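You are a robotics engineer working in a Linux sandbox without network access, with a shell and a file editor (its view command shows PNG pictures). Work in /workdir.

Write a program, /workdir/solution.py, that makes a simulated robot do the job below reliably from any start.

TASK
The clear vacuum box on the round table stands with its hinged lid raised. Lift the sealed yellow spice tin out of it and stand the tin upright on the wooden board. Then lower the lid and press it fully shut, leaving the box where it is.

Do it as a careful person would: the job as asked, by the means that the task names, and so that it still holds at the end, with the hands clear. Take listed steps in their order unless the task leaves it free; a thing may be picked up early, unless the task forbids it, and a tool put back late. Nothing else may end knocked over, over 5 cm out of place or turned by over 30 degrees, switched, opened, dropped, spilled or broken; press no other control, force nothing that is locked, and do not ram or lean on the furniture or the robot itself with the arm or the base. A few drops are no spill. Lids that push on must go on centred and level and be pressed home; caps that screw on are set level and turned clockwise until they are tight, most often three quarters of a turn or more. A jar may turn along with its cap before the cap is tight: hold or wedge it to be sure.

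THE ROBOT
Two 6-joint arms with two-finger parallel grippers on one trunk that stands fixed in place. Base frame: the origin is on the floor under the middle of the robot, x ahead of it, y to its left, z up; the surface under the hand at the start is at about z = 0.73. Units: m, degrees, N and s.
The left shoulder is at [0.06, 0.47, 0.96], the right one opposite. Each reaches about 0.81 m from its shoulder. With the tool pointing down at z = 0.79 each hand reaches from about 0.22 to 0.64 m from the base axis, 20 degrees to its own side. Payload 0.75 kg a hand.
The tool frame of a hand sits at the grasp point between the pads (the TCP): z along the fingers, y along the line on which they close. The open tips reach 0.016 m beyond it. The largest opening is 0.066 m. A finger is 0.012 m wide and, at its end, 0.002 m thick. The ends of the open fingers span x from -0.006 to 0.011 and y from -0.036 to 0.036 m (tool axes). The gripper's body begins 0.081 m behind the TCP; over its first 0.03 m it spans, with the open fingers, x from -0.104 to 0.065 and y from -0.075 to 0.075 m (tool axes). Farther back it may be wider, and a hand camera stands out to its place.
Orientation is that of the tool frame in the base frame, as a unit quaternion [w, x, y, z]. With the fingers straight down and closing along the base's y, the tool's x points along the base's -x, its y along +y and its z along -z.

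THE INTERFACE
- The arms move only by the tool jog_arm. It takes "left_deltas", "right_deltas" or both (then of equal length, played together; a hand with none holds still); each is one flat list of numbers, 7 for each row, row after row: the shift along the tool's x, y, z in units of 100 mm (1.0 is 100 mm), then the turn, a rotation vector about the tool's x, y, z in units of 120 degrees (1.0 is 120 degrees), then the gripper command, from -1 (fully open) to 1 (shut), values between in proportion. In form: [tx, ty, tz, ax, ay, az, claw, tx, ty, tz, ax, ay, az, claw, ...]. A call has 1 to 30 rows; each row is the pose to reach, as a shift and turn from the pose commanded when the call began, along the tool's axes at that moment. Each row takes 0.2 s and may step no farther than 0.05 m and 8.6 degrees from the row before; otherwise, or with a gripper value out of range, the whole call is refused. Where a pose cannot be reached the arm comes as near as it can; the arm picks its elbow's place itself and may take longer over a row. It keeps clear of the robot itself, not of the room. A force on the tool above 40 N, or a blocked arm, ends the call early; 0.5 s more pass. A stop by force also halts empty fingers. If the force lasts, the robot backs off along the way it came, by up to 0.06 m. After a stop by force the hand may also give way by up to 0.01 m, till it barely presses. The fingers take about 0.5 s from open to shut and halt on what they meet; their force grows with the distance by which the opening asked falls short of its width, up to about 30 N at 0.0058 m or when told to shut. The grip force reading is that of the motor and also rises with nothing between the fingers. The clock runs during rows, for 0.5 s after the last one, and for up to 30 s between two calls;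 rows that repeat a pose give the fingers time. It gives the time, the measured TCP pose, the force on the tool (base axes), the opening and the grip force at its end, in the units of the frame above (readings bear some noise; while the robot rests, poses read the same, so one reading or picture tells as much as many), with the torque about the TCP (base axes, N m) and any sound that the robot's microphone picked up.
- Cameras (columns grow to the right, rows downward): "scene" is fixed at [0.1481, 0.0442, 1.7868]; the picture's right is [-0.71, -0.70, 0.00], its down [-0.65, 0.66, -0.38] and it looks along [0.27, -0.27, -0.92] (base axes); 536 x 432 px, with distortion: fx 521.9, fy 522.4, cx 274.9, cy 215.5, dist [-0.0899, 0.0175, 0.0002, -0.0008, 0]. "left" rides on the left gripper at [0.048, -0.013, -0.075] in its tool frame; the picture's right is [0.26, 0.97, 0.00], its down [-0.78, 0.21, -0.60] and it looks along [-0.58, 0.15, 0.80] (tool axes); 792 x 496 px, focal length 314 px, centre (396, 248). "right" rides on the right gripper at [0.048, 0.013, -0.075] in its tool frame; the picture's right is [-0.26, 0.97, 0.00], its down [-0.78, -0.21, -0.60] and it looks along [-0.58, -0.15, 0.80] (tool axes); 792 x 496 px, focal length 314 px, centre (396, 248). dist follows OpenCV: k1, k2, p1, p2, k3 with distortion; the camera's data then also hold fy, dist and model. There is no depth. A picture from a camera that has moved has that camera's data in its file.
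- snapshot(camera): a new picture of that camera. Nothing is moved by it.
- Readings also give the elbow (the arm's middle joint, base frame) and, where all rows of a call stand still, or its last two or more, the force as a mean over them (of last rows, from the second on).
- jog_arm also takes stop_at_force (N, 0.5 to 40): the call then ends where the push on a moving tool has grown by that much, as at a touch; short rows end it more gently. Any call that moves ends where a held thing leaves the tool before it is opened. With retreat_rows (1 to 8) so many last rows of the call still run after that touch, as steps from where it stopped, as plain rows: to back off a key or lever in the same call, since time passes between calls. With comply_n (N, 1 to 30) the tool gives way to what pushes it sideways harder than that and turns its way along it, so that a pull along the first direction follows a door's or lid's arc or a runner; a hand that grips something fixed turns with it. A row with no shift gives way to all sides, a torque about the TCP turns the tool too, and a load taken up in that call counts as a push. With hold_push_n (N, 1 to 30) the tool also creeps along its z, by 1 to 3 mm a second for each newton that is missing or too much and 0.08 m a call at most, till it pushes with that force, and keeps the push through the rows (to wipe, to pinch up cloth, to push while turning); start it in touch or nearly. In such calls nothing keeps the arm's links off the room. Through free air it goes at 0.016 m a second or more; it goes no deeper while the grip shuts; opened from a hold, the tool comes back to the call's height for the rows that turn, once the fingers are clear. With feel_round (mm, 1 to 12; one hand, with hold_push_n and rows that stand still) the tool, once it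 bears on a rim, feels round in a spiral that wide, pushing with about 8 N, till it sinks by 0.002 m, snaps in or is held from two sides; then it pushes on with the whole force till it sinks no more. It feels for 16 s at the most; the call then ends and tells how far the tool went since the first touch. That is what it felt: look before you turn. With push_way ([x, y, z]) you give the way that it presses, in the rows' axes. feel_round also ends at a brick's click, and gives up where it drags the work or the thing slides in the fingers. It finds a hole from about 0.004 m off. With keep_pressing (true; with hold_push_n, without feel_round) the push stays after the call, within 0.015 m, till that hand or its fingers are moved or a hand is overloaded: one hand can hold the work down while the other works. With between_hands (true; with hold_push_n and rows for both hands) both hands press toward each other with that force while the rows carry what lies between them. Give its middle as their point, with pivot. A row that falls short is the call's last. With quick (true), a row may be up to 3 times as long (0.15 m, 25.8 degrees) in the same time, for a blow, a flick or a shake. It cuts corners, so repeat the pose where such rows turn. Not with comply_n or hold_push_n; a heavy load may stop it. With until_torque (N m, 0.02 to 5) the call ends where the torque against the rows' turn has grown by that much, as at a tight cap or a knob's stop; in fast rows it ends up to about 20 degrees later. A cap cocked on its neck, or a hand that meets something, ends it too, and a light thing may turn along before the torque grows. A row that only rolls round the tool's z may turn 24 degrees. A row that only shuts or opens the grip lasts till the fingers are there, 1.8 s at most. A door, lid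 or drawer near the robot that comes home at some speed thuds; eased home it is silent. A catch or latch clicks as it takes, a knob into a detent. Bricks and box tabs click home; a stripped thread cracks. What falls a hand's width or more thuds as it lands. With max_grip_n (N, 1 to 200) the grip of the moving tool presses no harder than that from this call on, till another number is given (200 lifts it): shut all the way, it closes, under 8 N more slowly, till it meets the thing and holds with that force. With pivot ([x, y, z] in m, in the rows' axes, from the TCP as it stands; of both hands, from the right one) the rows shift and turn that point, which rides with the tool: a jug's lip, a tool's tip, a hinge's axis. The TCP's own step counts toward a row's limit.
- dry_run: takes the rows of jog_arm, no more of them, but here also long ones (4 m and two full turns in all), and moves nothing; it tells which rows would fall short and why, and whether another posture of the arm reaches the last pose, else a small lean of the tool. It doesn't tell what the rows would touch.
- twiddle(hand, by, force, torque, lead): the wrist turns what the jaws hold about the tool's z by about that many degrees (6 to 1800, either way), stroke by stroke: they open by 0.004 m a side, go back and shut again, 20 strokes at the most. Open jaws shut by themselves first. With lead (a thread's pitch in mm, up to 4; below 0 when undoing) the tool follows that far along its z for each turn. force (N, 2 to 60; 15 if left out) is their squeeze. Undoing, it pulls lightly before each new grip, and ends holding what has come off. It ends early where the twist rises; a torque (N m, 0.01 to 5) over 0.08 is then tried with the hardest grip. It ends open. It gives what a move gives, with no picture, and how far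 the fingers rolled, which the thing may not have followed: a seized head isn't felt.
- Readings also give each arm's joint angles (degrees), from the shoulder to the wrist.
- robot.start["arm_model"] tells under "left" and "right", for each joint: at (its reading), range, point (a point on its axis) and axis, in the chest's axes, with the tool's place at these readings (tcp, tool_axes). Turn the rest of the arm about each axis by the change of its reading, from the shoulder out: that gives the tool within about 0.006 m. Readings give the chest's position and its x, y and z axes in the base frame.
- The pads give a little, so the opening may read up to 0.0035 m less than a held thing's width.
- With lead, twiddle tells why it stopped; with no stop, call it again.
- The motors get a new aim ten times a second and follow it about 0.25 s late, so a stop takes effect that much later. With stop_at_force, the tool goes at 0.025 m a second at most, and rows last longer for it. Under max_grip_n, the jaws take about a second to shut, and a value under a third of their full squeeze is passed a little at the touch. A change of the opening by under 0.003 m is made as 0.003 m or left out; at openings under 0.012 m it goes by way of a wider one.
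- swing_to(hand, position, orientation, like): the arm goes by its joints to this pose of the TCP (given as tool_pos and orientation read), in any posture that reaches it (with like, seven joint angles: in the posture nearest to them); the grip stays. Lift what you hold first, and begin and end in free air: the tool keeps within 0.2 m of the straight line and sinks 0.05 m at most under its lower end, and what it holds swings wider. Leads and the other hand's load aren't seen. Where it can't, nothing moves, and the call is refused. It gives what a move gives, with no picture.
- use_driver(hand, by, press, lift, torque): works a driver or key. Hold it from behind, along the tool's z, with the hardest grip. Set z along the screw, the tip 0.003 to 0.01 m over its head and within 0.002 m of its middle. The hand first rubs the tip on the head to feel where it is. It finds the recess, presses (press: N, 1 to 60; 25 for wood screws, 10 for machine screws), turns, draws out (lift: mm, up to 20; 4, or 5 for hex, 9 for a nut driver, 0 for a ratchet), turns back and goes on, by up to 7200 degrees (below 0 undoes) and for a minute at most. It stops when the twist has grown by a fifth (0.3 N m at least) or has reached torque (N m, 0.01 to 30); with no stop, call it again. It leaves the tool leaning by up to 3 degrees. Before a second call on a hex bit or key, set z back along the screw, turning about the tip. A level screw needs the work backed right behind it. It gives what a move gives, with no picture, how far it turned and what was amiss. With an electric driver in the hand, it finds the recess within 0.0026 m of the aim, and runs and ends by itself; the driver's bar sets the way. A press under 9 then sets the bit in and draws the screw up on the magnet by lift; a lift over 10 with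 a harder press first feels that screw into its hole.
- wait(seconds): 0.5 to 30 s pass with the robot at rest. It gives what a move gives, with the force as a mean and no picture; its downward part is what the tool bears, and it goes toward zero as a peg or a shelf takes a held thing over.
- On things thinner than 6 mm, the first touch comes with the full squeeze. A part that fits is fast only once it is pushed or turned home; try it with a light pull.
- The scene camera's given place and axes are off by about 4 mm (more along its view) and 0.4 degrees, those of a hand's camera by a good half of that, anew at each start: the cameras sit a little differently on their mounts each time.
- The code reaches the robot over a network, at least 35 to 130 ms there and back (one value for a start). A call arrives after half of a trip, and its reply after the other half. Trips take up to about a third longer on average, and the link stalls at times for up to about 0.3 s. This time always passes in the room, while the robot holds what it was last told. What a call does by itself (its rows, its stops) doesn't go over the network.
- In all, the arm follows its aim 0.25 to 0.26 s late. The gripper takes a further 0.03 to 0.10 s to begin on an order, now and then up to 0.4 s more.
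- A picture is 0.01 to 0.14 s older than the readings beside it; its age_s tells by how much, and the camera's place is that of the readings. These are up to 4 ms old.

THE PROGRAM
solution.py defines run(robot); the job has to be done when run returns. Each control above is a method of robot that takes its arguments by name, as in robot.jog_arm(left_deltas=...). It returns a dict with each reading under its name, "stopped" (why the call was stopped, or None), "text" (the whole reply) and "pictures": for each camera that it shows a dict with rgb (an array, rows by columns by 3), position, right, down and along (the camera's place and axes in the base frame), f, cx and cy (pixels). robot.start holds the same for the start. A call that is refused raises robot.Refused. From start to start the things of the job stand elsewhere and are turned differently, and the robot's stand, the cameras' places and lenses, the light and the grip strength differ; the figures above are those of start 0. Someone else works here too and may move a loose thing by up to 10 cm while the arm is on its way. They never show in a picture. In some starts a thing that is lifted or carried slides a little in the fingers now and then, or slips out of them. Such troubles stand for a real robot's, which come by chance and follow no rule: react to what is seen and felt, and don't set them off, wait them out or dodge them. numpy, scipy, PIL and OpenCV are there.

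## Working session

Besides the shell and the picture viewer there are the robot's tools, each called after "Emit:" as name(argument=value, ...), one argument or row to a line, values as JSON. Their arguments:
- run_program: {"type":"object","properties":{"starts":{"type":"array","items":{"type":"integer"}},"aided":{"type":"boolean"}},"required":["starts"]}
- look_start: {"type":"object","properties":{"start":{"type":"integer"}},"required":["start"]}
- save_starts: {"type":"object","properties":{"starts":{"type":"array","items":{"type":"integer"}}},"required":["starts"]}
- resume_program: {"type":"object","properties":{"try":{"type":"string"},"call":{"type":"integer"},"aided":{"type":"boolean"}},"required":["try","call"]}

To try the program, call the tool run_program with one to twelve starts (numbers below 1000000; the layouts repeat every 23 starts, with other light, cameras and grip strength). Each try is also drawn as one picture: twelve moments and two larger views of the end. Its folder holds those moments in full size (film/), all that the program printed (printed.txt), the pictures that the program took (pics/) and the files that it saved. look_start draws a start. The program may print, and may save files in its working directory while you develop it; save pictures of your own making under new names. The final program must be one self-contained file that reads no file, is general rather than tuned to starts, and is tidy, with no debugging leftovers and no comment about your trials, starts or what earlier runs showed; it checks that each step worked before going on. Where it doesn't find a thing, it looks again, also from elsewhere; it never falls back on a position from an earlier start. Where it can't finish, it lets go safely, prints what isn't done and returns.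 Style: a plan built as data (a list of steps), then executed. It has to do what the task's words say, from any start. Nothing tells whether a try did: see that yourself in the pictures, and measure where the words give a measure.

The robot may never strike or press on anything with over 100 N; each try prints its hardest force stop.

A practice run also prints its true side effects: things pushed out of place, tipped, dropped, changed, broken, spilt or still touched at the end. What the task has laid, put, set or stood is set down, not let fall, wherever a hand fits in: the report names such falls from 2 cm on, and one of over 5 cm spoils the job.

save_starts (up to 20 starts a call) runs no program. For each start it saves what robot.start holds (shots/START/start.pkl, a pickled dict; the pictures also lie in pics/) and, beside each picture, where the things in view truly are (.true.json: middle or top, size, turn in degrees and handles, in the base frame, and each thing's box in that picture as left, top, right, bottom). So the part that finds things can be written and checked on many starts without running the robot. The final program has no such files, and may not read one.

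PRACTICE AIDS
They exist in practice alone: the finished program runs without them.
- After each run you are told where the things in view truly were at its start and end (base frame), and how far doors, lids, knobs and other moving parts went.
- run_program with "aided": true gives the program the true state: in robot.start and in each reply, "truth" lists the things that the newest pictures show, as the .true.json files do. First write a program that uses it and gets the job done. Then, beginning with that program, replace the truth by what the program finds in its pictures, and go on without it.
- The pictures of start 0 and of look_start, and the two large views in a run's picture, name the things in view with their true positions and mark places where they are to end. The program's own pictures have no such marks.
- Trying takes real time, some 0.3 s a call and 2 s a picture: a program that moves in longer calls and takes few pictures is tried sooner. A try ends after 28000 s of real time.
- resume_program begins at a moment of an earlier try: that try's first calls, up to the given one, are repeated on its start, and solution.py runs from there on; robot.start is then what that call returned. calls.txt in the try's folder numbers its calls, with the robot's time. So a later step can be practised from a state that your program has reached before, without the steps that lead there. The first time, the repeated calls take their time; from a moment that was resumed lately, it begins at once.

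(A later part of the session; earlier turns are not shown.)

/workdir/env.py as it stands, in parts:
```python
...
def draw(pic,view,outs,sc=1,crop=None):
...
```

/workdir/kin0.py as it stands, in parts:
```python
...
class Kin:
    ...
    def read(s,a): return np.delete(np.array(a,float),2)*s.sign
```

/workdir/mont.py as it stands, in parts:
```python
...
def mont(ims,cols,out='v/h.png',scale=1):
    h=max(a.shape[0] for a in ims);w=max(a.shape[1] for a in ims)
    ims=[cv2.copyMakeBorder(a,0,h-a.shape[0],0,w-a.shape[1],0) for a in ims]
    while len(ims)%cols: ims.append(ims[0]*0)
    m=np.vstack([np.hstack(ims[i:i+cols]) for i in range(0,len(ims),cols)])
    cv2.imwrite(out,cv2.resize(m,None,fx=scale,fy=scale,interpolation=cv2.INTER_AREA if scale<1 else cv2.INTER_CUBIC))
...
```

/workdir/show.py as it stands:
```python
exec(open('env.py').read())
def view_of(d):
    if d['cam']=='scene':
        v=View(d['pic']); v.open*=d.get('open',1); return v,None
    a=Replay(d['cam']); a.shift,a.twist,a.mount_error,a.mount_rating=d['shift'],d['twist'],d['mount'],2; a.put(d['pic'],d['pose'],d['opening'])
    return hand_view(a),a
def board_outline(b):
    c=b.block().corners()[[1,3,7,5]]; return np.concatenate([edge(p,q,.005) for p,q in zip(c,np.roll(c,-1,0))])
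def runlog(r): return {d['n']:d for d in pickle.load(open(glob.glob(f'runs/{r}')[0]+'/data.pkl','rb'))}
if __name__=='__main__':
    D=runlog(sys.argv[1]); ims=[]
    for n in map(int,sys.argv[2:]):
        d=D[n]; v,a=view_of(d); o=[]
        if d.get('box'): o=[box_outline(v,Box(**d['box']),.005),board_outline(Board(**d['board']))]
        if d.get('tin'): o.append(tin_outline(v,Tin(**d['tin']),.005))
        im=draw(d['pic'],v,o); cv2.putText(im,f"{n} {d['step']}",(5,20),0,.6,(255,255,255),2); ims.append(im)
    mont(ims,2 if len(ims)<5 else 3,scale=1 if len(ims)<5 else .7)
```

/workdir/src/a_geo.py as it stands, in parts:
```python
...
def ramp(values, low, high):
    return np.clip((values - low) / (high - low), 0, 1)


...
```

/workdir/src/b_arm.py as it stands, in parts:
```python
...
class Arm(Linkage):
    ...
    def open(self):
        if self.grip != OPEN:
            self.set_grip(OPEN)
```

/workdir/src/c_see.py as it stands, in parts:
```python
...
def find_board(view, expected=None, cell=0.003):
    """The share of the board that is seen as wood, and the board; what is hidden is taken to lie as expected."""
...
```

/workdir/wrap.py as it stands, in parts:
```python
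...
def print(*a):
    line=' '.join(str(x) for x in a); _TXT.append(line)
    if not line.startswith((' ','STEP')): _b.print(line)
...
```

View /workdir/runs/013_start8/film.png

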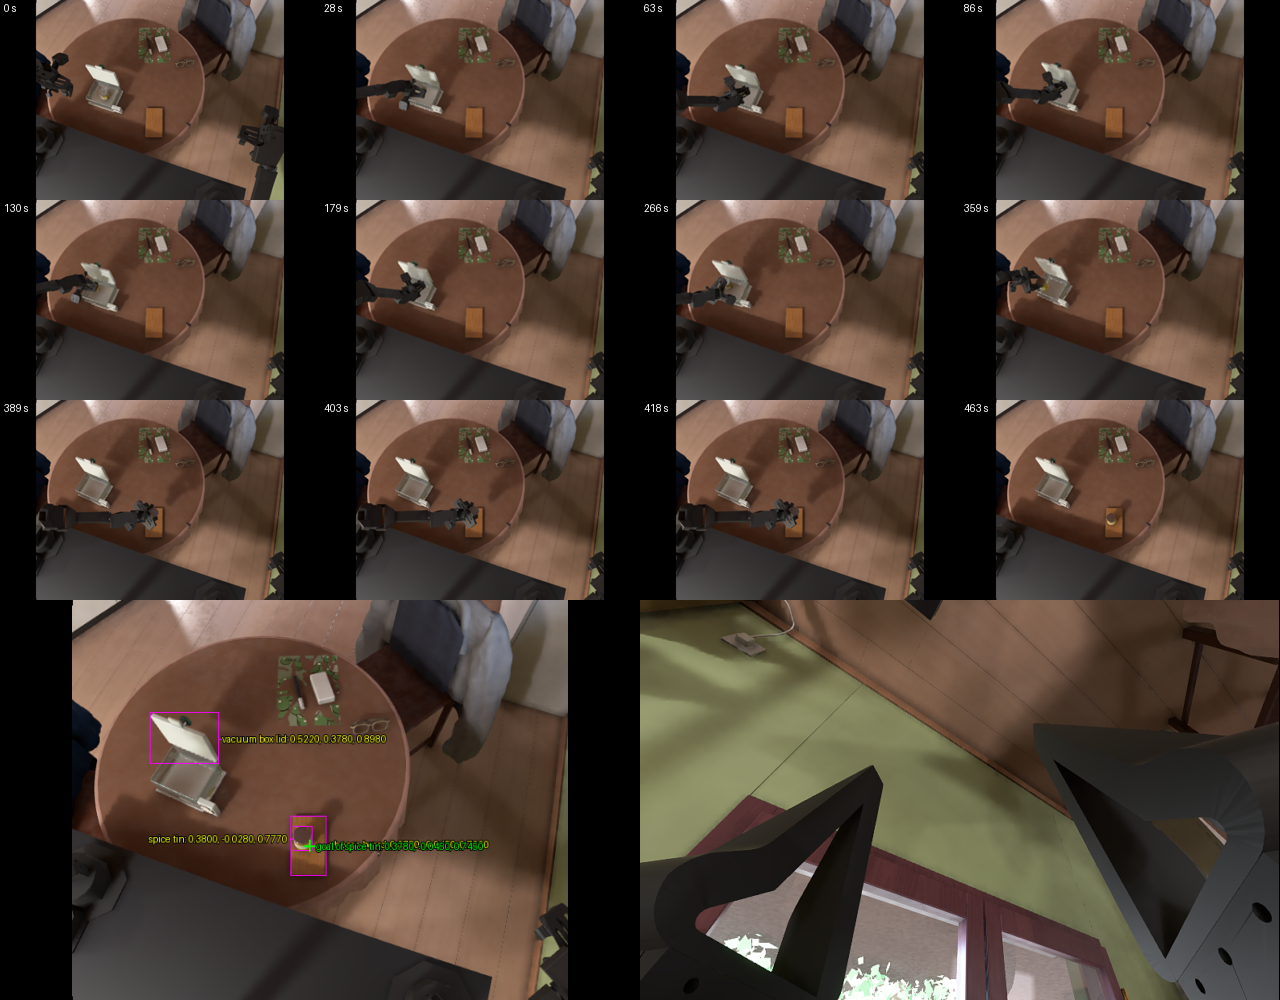

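```bash
cd /workdir && cut -c1-200 runs/013_start10/log.txt | grep -v '^    t=\|lag\|plan_route\|STEP park' | sed 's/mount [^(]*//' | head -170
```

```text
STEP survey the table
   scene 1 ([0.569, -0.003, 0.771], 0)
   find_box: 0.75 [557.8, -4.6] -44.6 (1.3s)
   find_board: 0.98 [301.0, -169.0] -54.0 (1.8s)
   planning for tin in box frame [0.0, 0.0, 41.0] axis [0. 0. 1.], 3 spots
   transfers [('left', 0.022, 0, 0.3, 'hd -0 tilt 40 lean 0 xz -0.64', [301.0, -169.0, 777.0], 0)] (5.2s)
STEP reach for the tin
   view 2 ([0.569, -0.003, 0.771], 0)
   register: 90 0.66 shift [-14.9, -7.7, 2.3] turn [2.4, -2.6, -4.1] (1.1s)
   tin 0.82 [557.7, -4.1, 771.7] [0.0, 0.0, 1.0]
   view 3 ([0.513, -0.007, 0.771], 0)
   tin 0.72 [502.2, -7.4, 776.9] [0.0, 0.0, 1.0]
Planning anew after: reach for the tin: the tin is not as it was planned for
   planning for tin in box frame [-37.6, -41.0, 46.9] axis [0. 0. 1.], 3 spots
   transfers [('right', 0.03, 0, 0.81, 'hd 95 tilt 28 lean 0 xz -0.47', [301.0, -169.0, 777.0], 0)] (8.8s)
STEP reach for the tin
   view 4 ([0.513, -0.007, 0.771], 0)
   register: 90 0.69 shift [-7.7, -9.5, -6.4] turn [-0.6, 2.4, -1.4] (0.9s)
   tin 0.74 [504.2, -8.8, 767.6] [0.0, 0.0, 1.0]
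Planning anew after: reach for the tin: the tin is not as it was planned for
   planning for tin in box frame [-35.2, -40.6, 37.6] axis [0. 0. 1.], 3 spots
   transfers [('right', 0.022, 0, 1.3, 'hd 95 tilt 28 lean 0 xz -0.47', [301.0, -169.0, 777.0], 0)] (7.4s)
STEP reach for the tin
   view 5 ([0.513, -0.007, 0.771], 0)
   register: 90 0.67 shift [0.7, -0.2, -0.5] turn [0.1, 0.1, 0.0] (0.8s)
   tin 0.77 [503.7, -9.7, 768.4] [0.0, 0.0, 1.0]
   view 6 ([0.513, -0.007, 0.771], 0)
   tin 0.78 [502.7, -10.6, 768.9] [0.0, 0.0, 1.0]
   view 7 ([0.513, -0.007, 0.771], 0)
   tin 0.71 [502.4, -10.4, 769.4] [0.0, 0.0, 1.0]
   STOPPED stopped in row 4 (right hand): the force on the tool passed its limit at 40 N (the readings are from after the stop); the commanded pose is now the measured one
Planning anew after: reach for the tin: stopped in row 4 (right hand): the force on the tool passed its limit at 40 N (the readings are from after the stop); the commanded pose is now the measured one
   planning for tin in box frame [-35.4, -43.0, 39.4] axis [0. 0. 1.], 3 spots
   transfers [('right', 0.012, 0, 1.4, 'hd 100 tilt 32 lean 0 xz 0.53', [301.0, -169.0, 777.0], 0)] (8.7s)
STEP reach for the tin
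   view 8 ([0.523, 0.008, 0.771], 0)
   register: 90 0.85 shift [-4.8, -14.6, 2.7] turn [-0.4, 1.2, 3.3] (0.6s)
   tin 0.89 [503.2, -9.7, 770.6] [0.0, 0.0, 1.0]
Planning anew after: reach for the tin: the tin is not as it was planned for
   planning for tin in box frame [-35.4, -41.9, 40.6] axis [0. 0. 1.], 3 spots
   transfers [('left', 0.003, 0, 1.27, 'hd -49 tilt 50 lean 16 xz 0.71', [301.0, -169.0, 777.0], 0)] (7.0s)
STEP reach for the tin
   view 9 ([0.523, 0.008, 0.771], 0)
   register: 90 0.65 shift [-18.4, -13.1, -11.0] turn [-2.1, -0.6, 4.0] (0.7s)
   tin 0.83 [501.9, -8.9, 771.3] [0.0, 0.0, 1.0]
   view 10 ([0.523, 0.008, 0.771], 0)
   tin 1.03 [499.5, -10.9, 768.1] [0.0, 0.0, 1.0]
   view 11 ([0.523, 0.008, 0.771], 0)
   tin 0.96 [498.2, -9.8, 767.8] [0.0, 0.0, 1.0]
   view 12 ([0.523, 0.008, 0.771], 0)
   tin 0.92 [497.5, -9.2, 767.2] [0.0, 0.0, 1.0]
STEP grip the tin
STEP lift the tin
   STOPPED stopped in row 7 (left hand): the held thing left the tool; the commanded pose is now the measured one
Planning anew after: lift the tin: stopped in row 7 (left hand): the held thing left the tool; the commanded pose is now the measured one
STEP survey the table
   scene 13 ([0.524, -0.001, 0.771], 0)
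   find_box: 0.75 [568.1, 7.6] -47.9 (2.3s)
   find_board: 0.98 [301.0, -169.0] -54.0 (0.8s)
   search_tin: 0.48 [515.7, -5.1, 760.9] [0.0, 0.0, 1.0] (1.3s)
   scene 14 ([0.524, -0.001, 0.771], 0)
   search_tin: 0.48 [514.5, -5.5, 762.7] [0.0, 0.0, 1.0] (1.9s)
   view 15 ([0.524, -0.001, 0.771], 0)
   search_tin: 0.52 [512.2, -7.5, 766.0] [0.0, 0.0, 1.0] (1.1s)
   view 16 ([0.524, -0.001, 0.771], 0)
   search_tin: 0.69 [500.1, -16.9, 781.9] [0.0, 0.0, 1.0] (1.9s)
   planning for tin in box frame [-27.4, -66.8, 51.9] axis [0. 0. 1.], 3 spots
   transfers [('left', 0.012, 0, 0.4, 'hd 3 tilt 36 lean 0 xz -0.59', [301.0, -169.0, 777.0], 0)] (6.1s)
STEP reach for the tin
   view 17 ([0.524, -0.001, 0.771], 0)
   register: 90 0.65 shift [17.0, 10.5, 6.1] turn [2.3, -1.0, -2.3] (1.0s)
   tin 0.77 [514.5, -5.0, 767.6] [0.0, 0.0, 1.0]
Planning anew after: reach for the tin: the tin is not as it was planned for
   planning for tin in box frame [-26.6, -48.2, 37.6] axis [0. 0. 1.], 3 spots
   transfers [('right', 0.003, 0, 2.22, 'hd 55 tilt 49 lean -8 xz 0.74', [301.0, -169.0, 777.0], 0)] (7.4s)
STEP reach for the tin
   view 18 ([0.524, -0.001, 0.771], 0)
   register: 90 0.70 shift [9.7, 8.1, 1.2] turn [2.0, -4.6, -5.1] (1.0s)
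   tin 0.75 [510.6, -5.1, 770.7] [0.0, 0.0, 1.0]
   view 19 ([0.524, -0.001, 0.771], 0)
   tin 0.74 [510.2, -7.1, 771.2] [0.0, 0.0, 1.0]
Planning anew after: reach for the tin: the tin is not as it was planned for
   planning for tin in box frame [-27.9, -52.8, 41.2] axis [0. 0. 1.], 3 spots
   transfers [('left', 0.012, 0, 1.28, 'hd -2 tilt 36 lean 0 xz -0.59', [301.0, -169.0, 777.0], 0)] (7.0s)
STEP reach for the tin
   view 20 ([0.524, -0.001, 0.771], 0)
   register: 90 0.67 shift [3.3, 4.3, 4.3] turn [-0.6, 1.6, -1.9] (0.9s)
   tin 0.64 [513.9, -4.7, 771.4] [0.0, 0.0, 1.0]
Planning anew after: reach for the tin: the tin is not as it was planned for
   planning for tin in box frame [-27.2, -48.4, 41.4] axis [0. 0. 1.], 3 spots
   transfers [('left', 0.003, 0, 1.85, 'hd -42 tilt 40 lean 0 xz -0.64', [301.0, -169.0, 777.0], 0)] (8.0s)
STEP reach for the tin
   view 21 ([0.524, -0.001, 0.771], 0)
   register: 90 0.78 shift [-1.6, -0.1, -4.3] turn [-0.5, -0.6, 0.7] (0.8s)
   tin 0.88 [512.9, -5.3, 769.6] [0.0, 0.0, 1.0]
   view 22 ([0.524, -0.001, 0.771], 0)
   tin 0.90 [513.3, -2.1, 772.1] [0.0, 0.0, 1.0]
   view 23 ([0.524, -0.001, 0.771], 0)
   tin 0.83 [513.5, -2.3, 771.6] [0.0, 0.0, 1.0]
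   view 24 ([0.523, -0.001, 0.771], 0)
   tin 0.86 [513.8, -2.6, 771.4] [0.0, 0.0, 1.0]
STEP grip the tin
STEP lift the tin
STEP carry the tin
   scene 25 ([0.304, -0.168, 0.852], 0)
   find_board: 0.14 [301.0, -172.0] -54.0 (0.8s)
   view 26 ([0.303, -0.168, 0.852], 1)
   find_board: 0.02 [301.0, -169.0] -54.0 (0.9s)
   view 27 ([0.309, -0.168, 0.828], 1)
   find_board: 0.03 [301.0, -169.0] -54.0 (0.9s)
STEP set the tin down
STEP let go of the tin
STEP check the tin
   view 28 ([0.31, -0.171, 0.777], 0)
   tin 1.10 [299.3, -170.0, 771.6] [0.0, 0.0, 1.0]
   find_board: 0.12 [295.0, -157.0] -54.0 (0.9s)
   plan_lid_push: right (-0.136, -0.065, 0) hd 88 tilt 40 lean 34 xz -0.32 (0.3s)
   plan_lid_push: left (-0.157, 0, -0.002) hd 8 tilt 30 lean 0 xz -0.50 (0.3s)
STEP look at the lid
   view 29 ([0.31, -0.171, 0.777], 0)
   register: 90 0.81 shift [-4.2, 6.4, -3.9] turn [-1.8, 3.5, 1.5] (0.9s)
   read_lid: 90 true 89.9 (0.9s)
   register: 90 0.81 shift [-4.2, 6.4, -3.9] turn [-1.8, 3.5, 1.5] (0.7s)
STEP swing the lid down
STEP look at the lid
   view 30 ([0.31, -0.171, 0.777], 0)
   register: 25 0.81 shift [3.4, -3.5, 5.7] turn [1.8, 0.9, -0.1] (0.7s)
   read_lid: 25 true 24.1 (0.7s)
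   register: 25 0.81 shift [3.4, -3.5, 5.7] turn [1.8, 0.9, -0.1] (0.5s)
STEP lower the lid
STEP press the lid home
STEP survey the table
   scene 31 ([0.31, -0.171, 0.777], 0)
   find_box: 0.81 [568.1, 6.4] -48.4 (2.0s)
   find_board: 0.60 [301.0, -169.0] -54.0 (0.8s)
   search_tin: 0.59 [296.5, -172.3, 775.6] [-0.16, 0.07, 0.98] (2.1s)
   scene 32 ([0.31, -0.171, 0.777], 0)
   search_tin: 0.65 [296.7, -172.5, 775.1] [-0.16, 0.08, 0.98] (2.0s)
   planning for tin in box frame [-46.5, -321.7, 45.1] axis [-0.17 -0.07  0.98], 3 spots
   transfers [('right', 0.03, 0, 0.03, 'hd 23 tilt 7 lean -0 xz 0.12', [301.0, -169.0, 777.0], 0)] (1.3s)
STEP reach for the tin
   view 33 ([0.31, -0.171, 0.777], 0)
   tin 0.98 [296.7, -170.3, 775.3] [0.0, 0.0, 1.0]
   view 34 ([0.31, -0.171, 0.777], 0)
   tin 1.05 [300.2, -173.9, 771.4] [0.0, 0.0, 1.0]
   view 35 ([0.31, -0.171, 0.777], 0)
   tin 1.05 [300.3, -174.1, 771.3] [0.0, 0.0, 1.0]
   view 36 ([0.31, -0.171, 0.777], 0)
   tin 1.06 [300.1, -174.8, 771.1] [0.0, 0.0, 1.0]
   view 37 ([0.31, -0.171, 0.777], 0)
   tin 1.06 [300.0, -175.6, 770.5] [0.0, 0.0, 1.0]
STEP grip the tin
STEP lift the tin
STEP carry the tin
   scene 38 ([0.31, -0.168, 0.864], 0)
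   find_board: 0.01 [301.0, -169.0] -57.0 (0.8s)
   view 39 ([0.31, -0.167, 0.864], 0)
   find_board: 0.21 [301.0, -166.0] -54.0 (0.8s)
   view 40 ([0.309, -0.163, 0.835], 0)
   find_board: 0.19 [301.0, -166.0] -54.0 (0.8s)
STEP set the tin down
STEP let go of the tin
STEP check the tin
   view 41 ([0.311, -0.161, 0.777], 0)
   tin 1.04 [301.4, -163.3, 773.8] [0.0, 0.0, 1.0]
   find_board: 0.33 [304.0, -169.0] -54.0 (0.7s)
The tin stands on the board and the lid is shut.
```

```bash
cd /workdir && cut -c1-200 runs/013_start5/log.txt | grep -v '^    t=\|lag\|plan_route\|STEP park' | sed 's/mount [^(]*//' | head -175
```

```text
STEP survey the table
   scene 1 ([0.511, 0.054, 0.771], 0)
   find_box: 0.73 [513.4, 58.6] -44.5 (0.8s)
   find_board: 0.89 [292.0, -199.0] 27.0 (0.8s)
   planning for tin in box frame [0.0, 0.0, 41.0] axis [0. 0. 1.], 3 spots
   transfers [('left', 0.022, 0, 0.19, 'hd -0 tilt 32 lean 0 xz -0.53', [406.8, -96.1, 765.0], 0), ('right', 0.03, 0, 0.02, 'hd 110 tilt 4 lean 0 xz -0.07', [292.0, -199.0, 777.0], 0)] (10.6s)
STEP reach for the tin
   view 2 ([0.511, 0.054, 0.771], 0)
   register: 90 0.71 shift [-0.2, 1.9, -4.0] turn [3.6, -0.9, -1.3] (0.9s)
   tin 0.92 [516.1, 56.9, 768.1] [0.0, 0.0, 1.0]
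   view 3 ([0.511, 0.054, 0.771], 0)
   tin 1.02 [516.7, 59.3, 771.1] [0.0, 0.0, 1.0]
   view 4 ([0.511, 0.054, 0.771], 0)
   tin 0.89 [517.0, 59.5, 772.0] [0.0, 0.0, 1.0]
   view 5 ([0.511, 0.054, 0.771], 0)
   tin 0.78 [516.3, 58.8, 772.4] [0.0, 0.0, 1.0]
STEP grip the tin
STEP lift the tin
STEP carry the tin
   STOPPED stopped in row 6 (left hand): the held thing left the tool; the commanded pose is now the measured one
Planning anew after: carry the tin: stopped in row 6 (left hand): the held thing left the tool; the commanded pose is now the measured one
STEP survey the table
   scene 6 ([0.465, 0.024, 0.771], 0)
   find_box: 0.73 [513.2, 58.6] -44.6 (2.7s)
   find_board: 0.89 [295.0, -196.0] 27.0 (0.8s)
   search_tin: 0.64 [475.5, 32.1, 756.6] [0.0, 0.0, 1.0] (1.3s)
   planning for tin in box frame [-8.2, -45.3, 26.6] axis [0. 0. 1.], 3 spots
   transfers [('left', 0.003, 0, 1.18, 'hd -69 tilt 43 lean -16 xz -0.62', [295.0, -196.0, 777.0], 0)] (12.4s)
STEP reach for the tin
   view 7 ([0.465, 0.024, 0.771], 0)
   register: 90 0.45 shift [-2.4, 2.2, -3.3] turn [0.9, 1.8, -0.2] (1.0s)
   tin 1.33 [465.6, 27.5, 771.9] [0.0, 0.0, 1.0]
Planning anew after: reach for the tin: the tin is not as it was planned for
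   planning for tin in box frame [-12.1, -55.6, 41.9] axis [0. 0. 1.], 3 spots
   transfers [('right', 0.003, 0, 1.0, 'hd 75 tilt 29 lean -8 xz -0.46', [295.0, -196.0, 777.0], 0)] (12.9s)
STEP reach for the tin
   view 8 ([0.465, 0.024, 0.771], 0)
   register: 90 0.76 shift [3.9, -2.7, -2.7] turn [-0.6, 0.6, 3.3] (0.9s)
   tin 0.57 [472.5, 29.4, 765.6] [0.0, 0.0, 1.0]
   view 9 ([0.542, 0.067, 0.771], 0)
   tin 1.28 [545.9, 70.9, 767.1] [0.0, 0.0, 1.0]
Planning anew after: reach for the tin: the tin is not as it was planned for
   planning for tin in box frame [14.6, 31.7, 37.1] axis [0. 0. 1.], 3 spots
   transfers [('left', 0.022, 0, 0.51, 'hd 35 tilt 37 lean -8 xz 0.58', [295.0, -196.0, 777.0], 0)] (8.4s)
STEP reach for the tin
   view 10 ([0.542, 0.067, 0.771], 0)
   register: 90 0.87 shift [6.9, 0.1, 6.6] turn [-2.5, -3.4, 0.2] (0.8s)
   tin 0.88 [545.1, 72.4, 769.5] [0.0, 0.0, 1.0]
   view 11 ([0.542, 0.067, 0.771], 0)
   tin 0.92 [544.8, 73.9, 769.4] [0.0, 0.0, 1.0]
   view 12 ([0.542, 0.067, 0.771], 0)
   tin 0.86 [545.0, 73.9, 772.0] [0.0, 0.0, 1.0]
   view 13 ([0.542, 0.067, 0.771], 0)
   tin 0.82 [544.9, 74.7, 771.0] [0.0, 0.0, 1.0]
STEP grip the tin
STEP lift the tin
   STOPPED stopped in row 9 (left hand): the held thing left the tool; the commanded pose is now the measured one
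Planning anew after: lift the tin: stopped in row 9 (left hand): the held thing left the tool; the commanded pose is now the measured one
STEP survey the table
   scene 14 ([0.541, 0.083, 0.771], 0)
   find_box: 0.73 [513.4, 58.6] -44.6 (2.1s)
   find_board: 0.89 [292.0, -199.0] 27.0 (0.8s)
   search_tin: 0.78 [554.5, 91.7, 755.0] [0.0, 0.0, 1.0] (1.3s)
   planning for tin in box frame [6.0, 52.5, 25.0] axis [0. 0. 1.], 3 spots
   transfers [('left', 0.003, 0, 1.14, 'hd 60 tilt 32 lean 0 xz -0.53', [406.8, -96.1, 765.0], 0), ('right', 0.03, 0, 0.02, 'hd 110 tilt 4 lean 0 xz -0.07', [292.0, -199.0, 777.0], 0)] (7.5s)
STEP reach for the tin
   view 15 ([0.541, 0.083, 0.771], 0)
   register: 90 0.57 shift [8.2, -2.6, 0.5] turn [2.7, -0.1, 1.8] (0.8s)
   tin 1.06 [548.8, 89.4, 766.1] [0.0, 0.0, 1.0]
   view 16 ([0.541, 0.083, 0.771], 0)
   tin 1.11 [548.4, 88.1, 767.7] [0.0, 0.0, 1.0]
   view 17 ([0.541, 0.083, 0.771], 0)
   tin 1.09 [548.8, 87.7, 768.1] [0.0, 0.0, 1.0]
   view 18 ([0.541, 0.083, 0.771], 0)
   tin 1.07 [548.8, 86.8, 768.2] [0.0, 0.0, 1.0]
STEP grip the tin
STEP lift the tin
STEP carry the tin
STEP set the tin down
STEP let go of the tin
STEP check the tin
   view 19 ([0.395, -0.103, 0.765], 0)
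   tin 0.98 [407.5, -92.6, 771.1] [0.0, 0.0, 1.0]
STEP reach for the tin
   view 20 ([0.395, -0.103, 0.765], 0)
   tin 0.99 [399.7, -106.8, 761.6] [0.0, 0.0, 1.0]
   view 21 ([0.395, -0.103, 0.765], 0)
   tin 1.10 [398.6, -105.4, 761.4] [0.0, 0.0, 1.0]
   view 22 ([0.395, -0.103, 0.765], 0)
   tin 1.10 [398.6, -104.6, 761.3] [0.0, 0.0, 1.0]
   view 23 ([0.395, -0.103, 0.765], 0)
   tin 1.13 [398.4, -103.9, 760.6] [0.0, 0.0, 1.0]
STEP grip the tin
STEP lift the tin
STEP carry the tin
   scene 24 ([0.288, -0.199, 0.861], 0)
   find_board: 0.19 [283.0, -202.0] 27.0 (0.8s)
   view 25 ([0.288, -0.199, 0.861], 0)
   find_board: 0.33 [298.0, -208.0] 27.0 (0.8s)
   view 26 ([0.293, -0.208, 0.829], 0)
   find_board: 0.27 [298.0, -208.0] 27.0 (1.0s)
STEP set the tin down
STEP let go of the tin
STEP check the tin
   view 27 ([0.292, -0.204, 0.777], 0)
   tin 1.06 [297.7, -207.9, 773.8] [0.0, 0.0, 1.0]
   find_board: 0.46 [301.0, -208.0] 27.0 (0.8s)
   plan_lid_push: right (-0.136, -0.065, 0) hd 95 tilt 35 lean 0 xz -0.57 (0.3s)
   plan_lid_push: left (-0.157, 0, -0.002) hd 5 tilt 15 lean 0 xz -0.26 (0.5s)
STEP look at the lid
   view 28 ([0.292, -0.204, 0.777], 0)
   register: 90 0.66 shift [1.5, 4.3, -0.5] turn [0.1, -1.4, -0.7] (0.9s)
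   register: 0 0.45 shift [7.8, 7.6, 29.5] turn [-1.6, 0.9, 0.4] (0.5s)
   register: 15 0.31 shift [24.6, -15.8, -6.0] turn [10.7, 1.4, -4.6] (0.5s)
   register: 30 0.29 shift [2.7, -5.6, 0.8] turn [6.2, -3.8, -4.5] (0.6s)
   register: 45 0.33 shift [12.9, -11.3, -5.8] turn [6.3, 1.2, -2.4] (0.6s)
   register: 60 0.33 shift [-2.3, 2.7, -1.9] turn [0.5, -1.9, -1.2] (0.6s)
   register: 75 0.53 shift [-5.1, 6.8, -3.8] turn [-0.4, -3.2, -0.8] (0.6s)
   register: 90 0.66 shift [1.5, 4.3, -0.5] turn [0.1, -1.4, -0.7] (0.6s)
   register: 85 0.65 shift [-9.7, 9.5, -1.5] turn [-1.6, -4.2, -1.1] (0.6s)
   register: 90 0.66 shift [1.5, 4.3, -0.5] turn [0.1, -1.4, -0.7] (0.5s)
   read_lid: 90 true 89.9 (6.1s)
   register: 90 0.66 shift [1.5, 4.3, -0.5] turn [0.1, -1.4, -0.7] (0.5s)
STEP swing the lid down
STEP look at the lid
   view 29 ([0.292, -0.204, 0.777], 0)
   register: 25 0.87 shift [-11.4, 5.6, -6.5] turn [-1.3, 0.2, -0.2] (0.7s)
   read_lid: 25 true 26.1 (0.7s)
   register: 25 0.87 shift [-11.4, 5.6, -6.5] turn [-1.3, 0.2, -0.2] (0.5s)
STEP lower the lid
STEP press the lid home
STEP survey the table
   scene 30 ([0.292, -0.204, 0.777], 0)
   find_box: 0.73 [514.4, 58.1] -44.9 (2.0s)
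   find_board: 0.44 [292.0, -196.0] 27.0 (0.8s)
   scene 31 ([0.292, -0.204, 0.777], 0)
   find_board: 0.44 [292.0, -196.0] 27.0 (0.8s)
   view 32 ([0.292, -0.204, 0.777], 0)
   find_board: 0.28 [373.0, -157.0] 27.0 (0.8s)
   view 33 ([0.292, -0.204, 0.777], 0)
   find_board: 0.00 [286.0, 386.0] 87.0 (0.8s)
   view 34 ([0.292, -0.204, 0.777], 0)
   find_board: 0.37 [310.0, -211.0] 27.0 (0.8s)
   view 35 ([0.292, -0.204, 0.777], 0)
   find_board: 0.00 [298.0, -334.0] 72.0 (0.8s)
Planning anew after: survey the table: the board is not to be seen
STEP survey the table
   scene 36 ([0.292, -0.204, 0.777], 0)
   find_box: 0.73 [514.1, 58.0] -44.9 (2.1s)
   find_board: 0.44 [292.0, -196.0] 27.0 (0.8s)
   scene 37 ([0.292, -0.204, 0.777], 0)
   find_board: 0.44 [292.0, -196.0] 27.0 (0.8s)
   view 38 ([0.292, -0.204, 0.777], 0)
   find_board: 0.26 [367.0, -160.0] 27.0 (0.8s)
   view 39 ([0.292, -0.204, 0.777], 0)
   find_board: 0.00 [304.0, 311.0] -63.0 (0.8s)
   view 40 ([0.292, -0.204, 0.777], 0)
   find_board: 0.34 [310.0, -208.0] 27.0 (0.8s)
   view 41 ([0.292, -0.204, 0.777], 0)
   find_board: 0.00 [286.0, -376.0] 60.0 (0.8s)
Planning anew after: survey the table: the board is not to be seen
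STEP survey the table
   scene 42 ([0.292, -0.204, 0.777], 0)
   find_box: 0.73 [515.0, 58.2] -45.0 (2.0s)
   find_board: 0.44 [292.0, -196.0] 27.0 (0.8s)
   scene 43 ([0.292, -0.204, 0.777], 0)
   find_board: 0.44 [292.0, -196.0] 27.0 (0.8s)
   view 44 ([0.292, -0.204, 0.777], 0)
   find_board: 0.27 [370.0, -157.0] 27.0 (0.8s)
   view 45 ([0.292, -0.204, 0.777], 0)
   find_board: 0.00 [265.0, 329.0] -60.0 (0.8s)
   view 46 ([0.292, -0.204, 0.777], 0)
   find_board: 0.33 [310.0, -208.0] 27.0 (1.2s)
   view 47 ([0.292, -0.204, 0.777], 0)
   find_board: 0.00 [310.0, -295.0] -84.0 (0.8s)
```

```bash
cd /workdir && grep -n -B12 -A3 'STOPPED.*force' runs/013_start10/log.txt runs/013_start8/log.txt | cut -c1-220 | sed 's/runs.013_//'; grep -A22 'view 6 ' runs/013_start8/log.txt | cut -c1-150; python3 show.py 013_start10 6 7 11 12 && cp v/h.png v/a.png && python3 show.py 013_start8 5 6 7 33
```

```text
start10/log.txt-43-   view 5 mount 0.81 [0.3, -1.0, -2.5] ([0.513, -0.007, 0.771], 0)
start10/log.txt-44-   register: 90 0.67 shift [0.7, -0.2, -0.5] turn [0.1, 0.1, 0.0] (0.8s)
start10/log.txt-45-   tin 0.77 [503.7, -9.7, 768.4] [0.0, 0.0, 1.0]
start10/log.txt-46-    t=82.0 right at [485.4, -33.8, 844.4] F [-13.0, -14.0, 3.0] o 65.9 g 0.1 slack 25
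start10/log.txt-47-   view 6 mount 0.89 [0.1, -0.7, -2.6] ([0.513, -0.007, 0.771], 0)
start10/log.txt-48-   tin 0.78 [502.7, -10.6, 768.9] [0.0, 0.0, 1.0]
start10/log.txt-49-    t=86.1 right at [493.4, -23.1, 821.7] F [-14.0, -15.0, 7.0] o 65.9 g 0.1 slack 20
start10/log.txt-50-    t=87.0 right at [493.6, -22.0, 821.8] F [-2.0, -3.0, 8.0] o 65.7 g 0.0 slack 20
start10/log.txt-51-    t=87.8 right at [493.5, -22.3, 821.7] F [-11.0, -13.0, 8.0] o 65.9 g 0.0 slack 20
start10/log.txt-52-    t=88.6 right at [493.7, -21.9, 821.7] F [9.0, 8.0, 14.0] o 65.7 g 0.1 slack 20
start10/log.txt-53-   view 7 mount 0.94 [0.5, -1.1, -2.2] ([0.513, -0.007, 0.771], 0)
start10/log.txt-54-   tin 0.71 [502.4, -10.4, 769.4] [0.0, 0.0, 1.0]
start10/log.txt:55:   STOPPED stopped in row 4 (right hand): the force on the tool passed its limit at 40 N (the readings are from after the stop); the commanded pose is now the measured one
start10/log.txt-56-    t=92.8 right at [507.3, -2.1, 822.5] F [-10.0, -10.0, -2.0] o 65.9 g 0.1 slack 16
start10/log.txt-57-Planning anew after: reach for the tin: stopped in row 4 (right hand): the force on the tool passed its limit at 40 N (the readings are from after the stop); the commanded pose is now the meas
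start10/log.txt-58-   planning for tin in box frame [-35.4, -43.0, 39.4] axis [0. 0. 1.], 3 spots
--
start8/log.txt-180-STEP reach for the tin
start8/log.txt-181-   plan_route: 0.05 m, joints [ 6.  7. 20. 33. 17. 52.], z 0.901..0.926 (0.0s)
start8/log.txt-182-    t=288.4 left at [416.7, 337.9, 924.9] F [-12.0, 4.0, -3.0] o 66.1 g 0.0 slack 20
start8/log.txt-183-   view 31 mount 0.95 [0.8, -2.5, -1.8] ([0.468, 0.433, 0.771], 0)
start8/log.txt-184-   register: 90 0.76 shift [1.9, -3.8, 0.6] turn [-0.0, -0.8, -0.3] (0.6s)
start8/log.txt-185-   tin 0.86 [473.3, 354.4, 774.6] [0.0, 0.0, 1.0]
start8/log.txt-186-    t=294.0 left at [446.5, 346.2, 850.6] F [-12.0, 2.0, 4.0] o 66.1 g 0.0 slack 23
start8/log.txt-187-   view 32 mount 0.95 [0.9, -2.5, -1.9] ([0.468, 0.433, 0.771], 0)
start8/log.txt-188-   tin 0.77 [472.7, 354.4, 772.3] [0.0, 0.0, 1.0]
start8/log.txt-189-    t=298.1 left at [454.9, 350.3, 820.3] F [-13.0, 1.0, 4.0] o 66.1 g 0.0 slack 18
start8/log.txt-190-   view 33 mount 0.95 [0.9, -2.5, -1.9] ([0.468, 0.433, 0.771], 0)
start8/log.txt-191-   tin 0.88 [472.4, 354.8, 771.4] [0.0, 0.0, 1.0]
start8/log.txt:192:   STOPPED stopped in row 4 (left hand): the force on the tool passed its limit at 40 N (the readings are from after the stop); the commanded pose is now the measured one
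start8/log.txt-193-    t=301.8 left at [475.0, 353.8, 814.9] F [-0.0, -1.0, -1.0] o 65.9 g 0.1 slack 16
start8/log.txt-194-Planning anew after: reach for the tin: stopped in row 4 (left hand): the force on the tool passed its limit at 40 N (the readings are from after the stop); the commanded pose is now the measu
start8/log.txt-195-   planning for tin in box frame [30.0, 50.0, 41.4] axis [0. 0. 1.], 3 spots
   view 6 mount 0.94 [0.8, -2.3, -1.6] ([0.467, 0.351, 0.771], 0)
   tin 1.06 [473.3, 352.8, 771.6] [0.0, 0.0, 1.0]
    t=71.8 left at [472.9, 346.7, 792.9] F [-11.0, 0.0, 8.0] o 65.5 g 0.2 slack 34
    t=72.6 left at [474.0, 347.8, 792.3] F [0.0, -8.0, 6.0] o 65.3 g 0.1 slack 34
    t=73.4 left at [474.0, 352.1, 791.3] F [3.0, -8.0, 7.0] o 65.2 g 0.0 slack 34
    t=74.2 left at [473.1, 352.2, 790.2] F [7.0, -13.0, 4.0] o 65.0 g 0.0 slack 34
   view 7 mount 0.94 [0.8, -2.3, -1.6] ([0.468, 0.356, 0.771], 0)
   tin 1.19 [474.9, 359.2, 770.6] [0.0, 0.0, 1.0]
    t=76.4 left at [472.0, 362.2, 787.4] F [10.0, -13.0, -6.0] o 65.3 g 0.0 slack 32
    t=77.2 left at [472.1, 362.2, 787.5] F [-2.0, 0.0, -6.0] o 65.3 g 0.0 slack 32
    t=78.0 left at [472.8, 361.9, 787.9] F [-8.0, 3.0, -3.0] o 65.7 g 0.0 slack 33
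    t=78.8 left at [473.2, 361.9, 788.7] F [-6.0, 3.0, -2.0] o 65.5 g 0.0 slack 33
   view 8 mount 0.94 [0.8, -2.3, -1.6] ([0.468, 0.366, 0.771], 0)
   tin 1.20 [476.3, 368.8, 770.4] [0.0, 0.0, 1.0]
    t=81.5 left at [477.0, 362.1, 788.8] F [7.0, -14.0, -6.0] o 65.3 g 0.0 slack 32
    t=82.3 left at [476.2, 367.6, 788.8] F [10.0, -12.0, -9.0] o 65.2 g 0.1 slack 32
   view 9 mount 0.94 [0.8, -2.3, -1.6] ([0.47, 0.372, 0.771], 0)
   tin 1.19 [477.9, 375.2, 770.3] [0.0, 0.0, 1.0]
    t=84.6 left at [477.4, 374.1, 789.1] F [10.0, -13.0, -9.0] o 65.3 g 0.0 slack 31
   view 10 mount 0.94 [0.8, -2.3, -1.6] ([0.47, 0.379, 0.771], 0)
   tin 1.19 [478.2, 381.4, 770.2] [0.0, 0.0, 1.0]
Planning anew after: reach for the tin: the fingers do not get round the tin
   planning for tin in box frame [36.0, 76.6, 40.2] axis [0. 0. 1.], 3 spots
```

View /workdir/v/a.png

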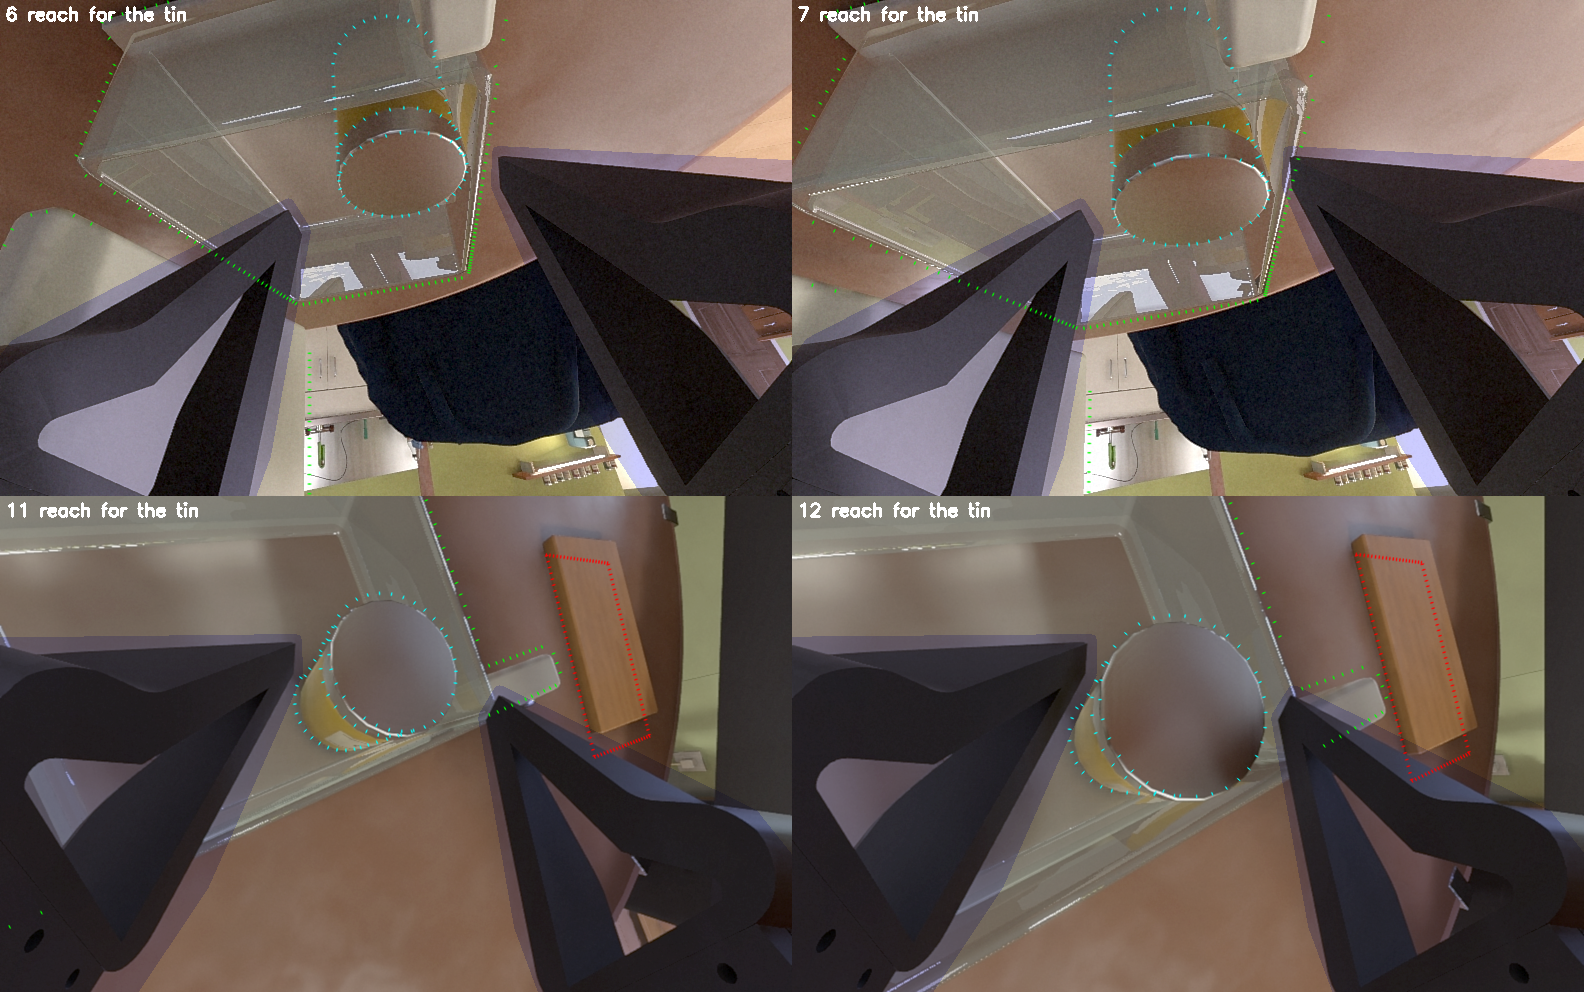

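View /workdir/v/h.png

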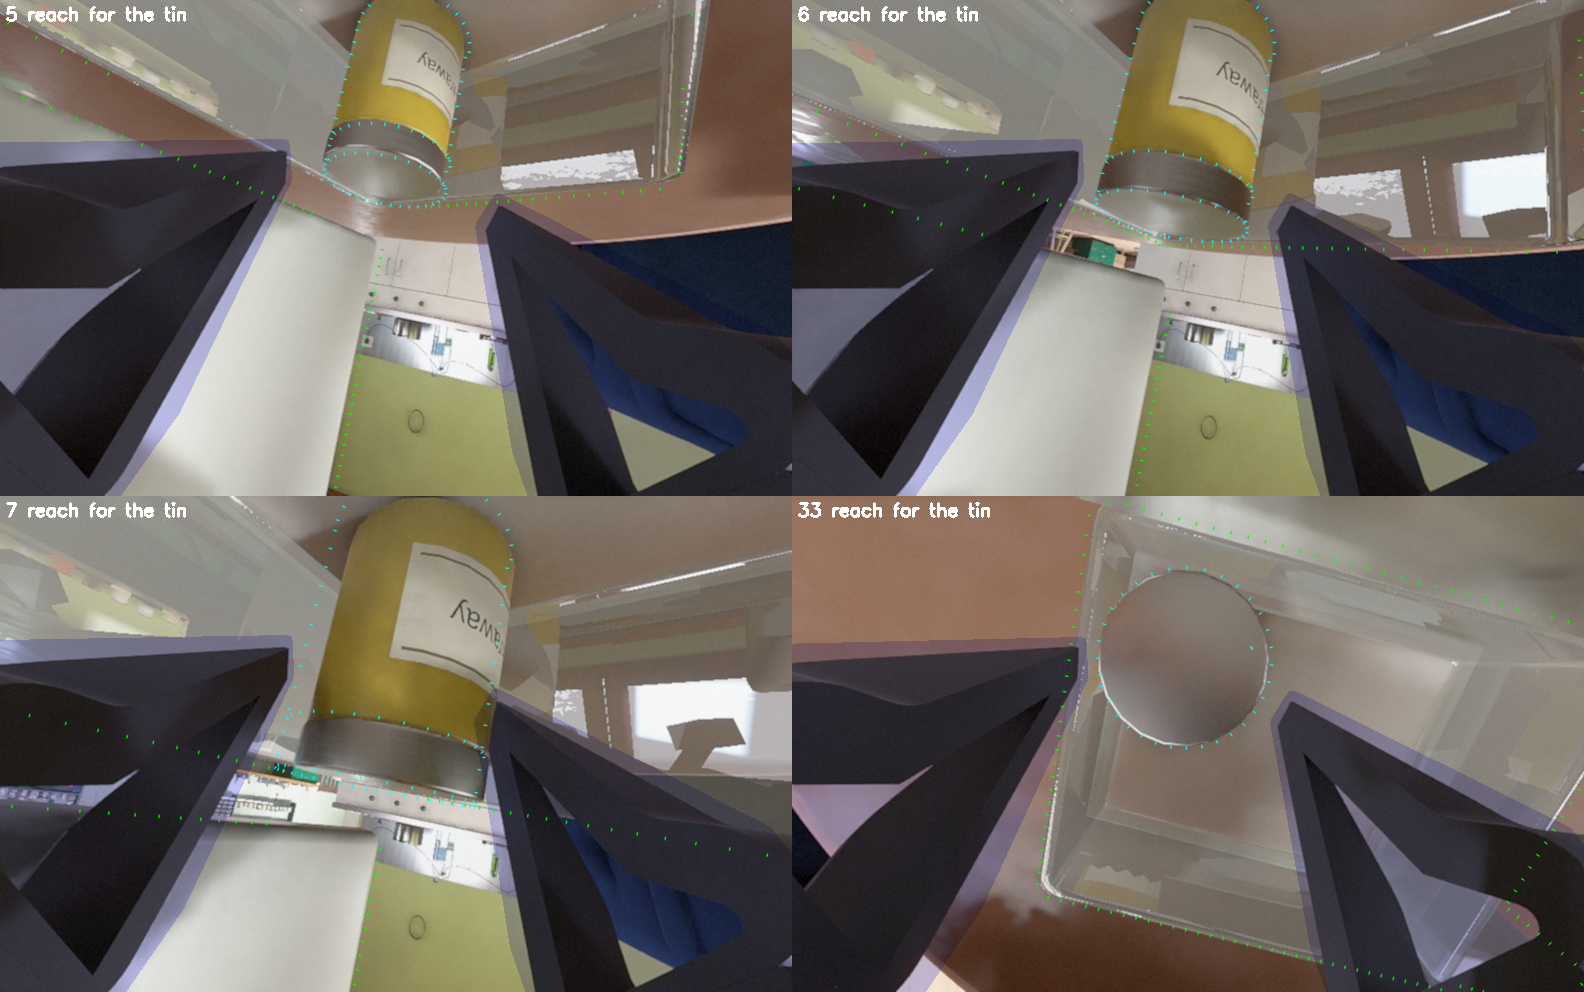

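```bash
cd /workdir && grep -n -A8 'press the lid' runs/013_start14/log.txt | grep -v 't=\|lag' | cut -c1-150; grep -A4 'STEP survey' runs/013_start14/log.txt | head -14; cat > t32.py <<'EOF'
exec(open('show.py').read().split("if __name__")[0])
ims=[]
for r,n in (('013_start5',30),('013_start10',31),('013_start14',None),('013_start10',13)):
    D=runlog(r); 
    if n is None: n=[k for k,d in D.items() if d['cam']=='scene' and d['step'].startswith('survey')][1]
    d=D[n]; v,a=view_of(d); sh,b=find_board(v); th={t['name']:t for t in d['truth']}
    c=np.array(th['spice tin']['centre'])
    im=draw(d['pic'],v,[board_outline(b)],4,(c,400))
    red,warm,_=v.tints; wood=v.open*(1-v.yellow)*ramp(warm,.06,.17)*ramp(red,-.12,-.04)
    m=draw({'rgb':(np.dstack([wood,v.yellow,0*wood])*255).astype('uint8')},v,[],4,(c,400))
    ims+=[im,m]; print(r,n,sh)
mont(ims,4)
EOF
python3 t32.py
```

```text
101:STEP press the lid home
STEP survey the table
   scene 1 ([0.53, -0.035, 0.771], 0)
   find_box: 0.77 [523.2, -37.2] -45.2 (1.9s)
   find_board: 0.89 [295.0, -280.0] -18.0 (1.8s)
   planning for tin in box frame [0.0, 0.0, 41.0] axis [0. 0. 1.], 3 spots
--
STEP survey the table
   scene 12 ([0.304, -0.28, 0.777], 0)
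   find_box: 0.78 [524.4, -38.0] -45.4 (2.3s)
   find_board: 0.38 [295.0, -280.0] -15.0 (1.0s)
   scene 13 ([0.304, -0.28, 0.777], 0)
--
STEP survey the table
   scene 18 ([0.304, -0.28, 0.777], 0)
013_start5 30 0.44126338
013_start10 31 0.60407805
013_start14 12 0.38313863
013_start10 13 0.9823154
```

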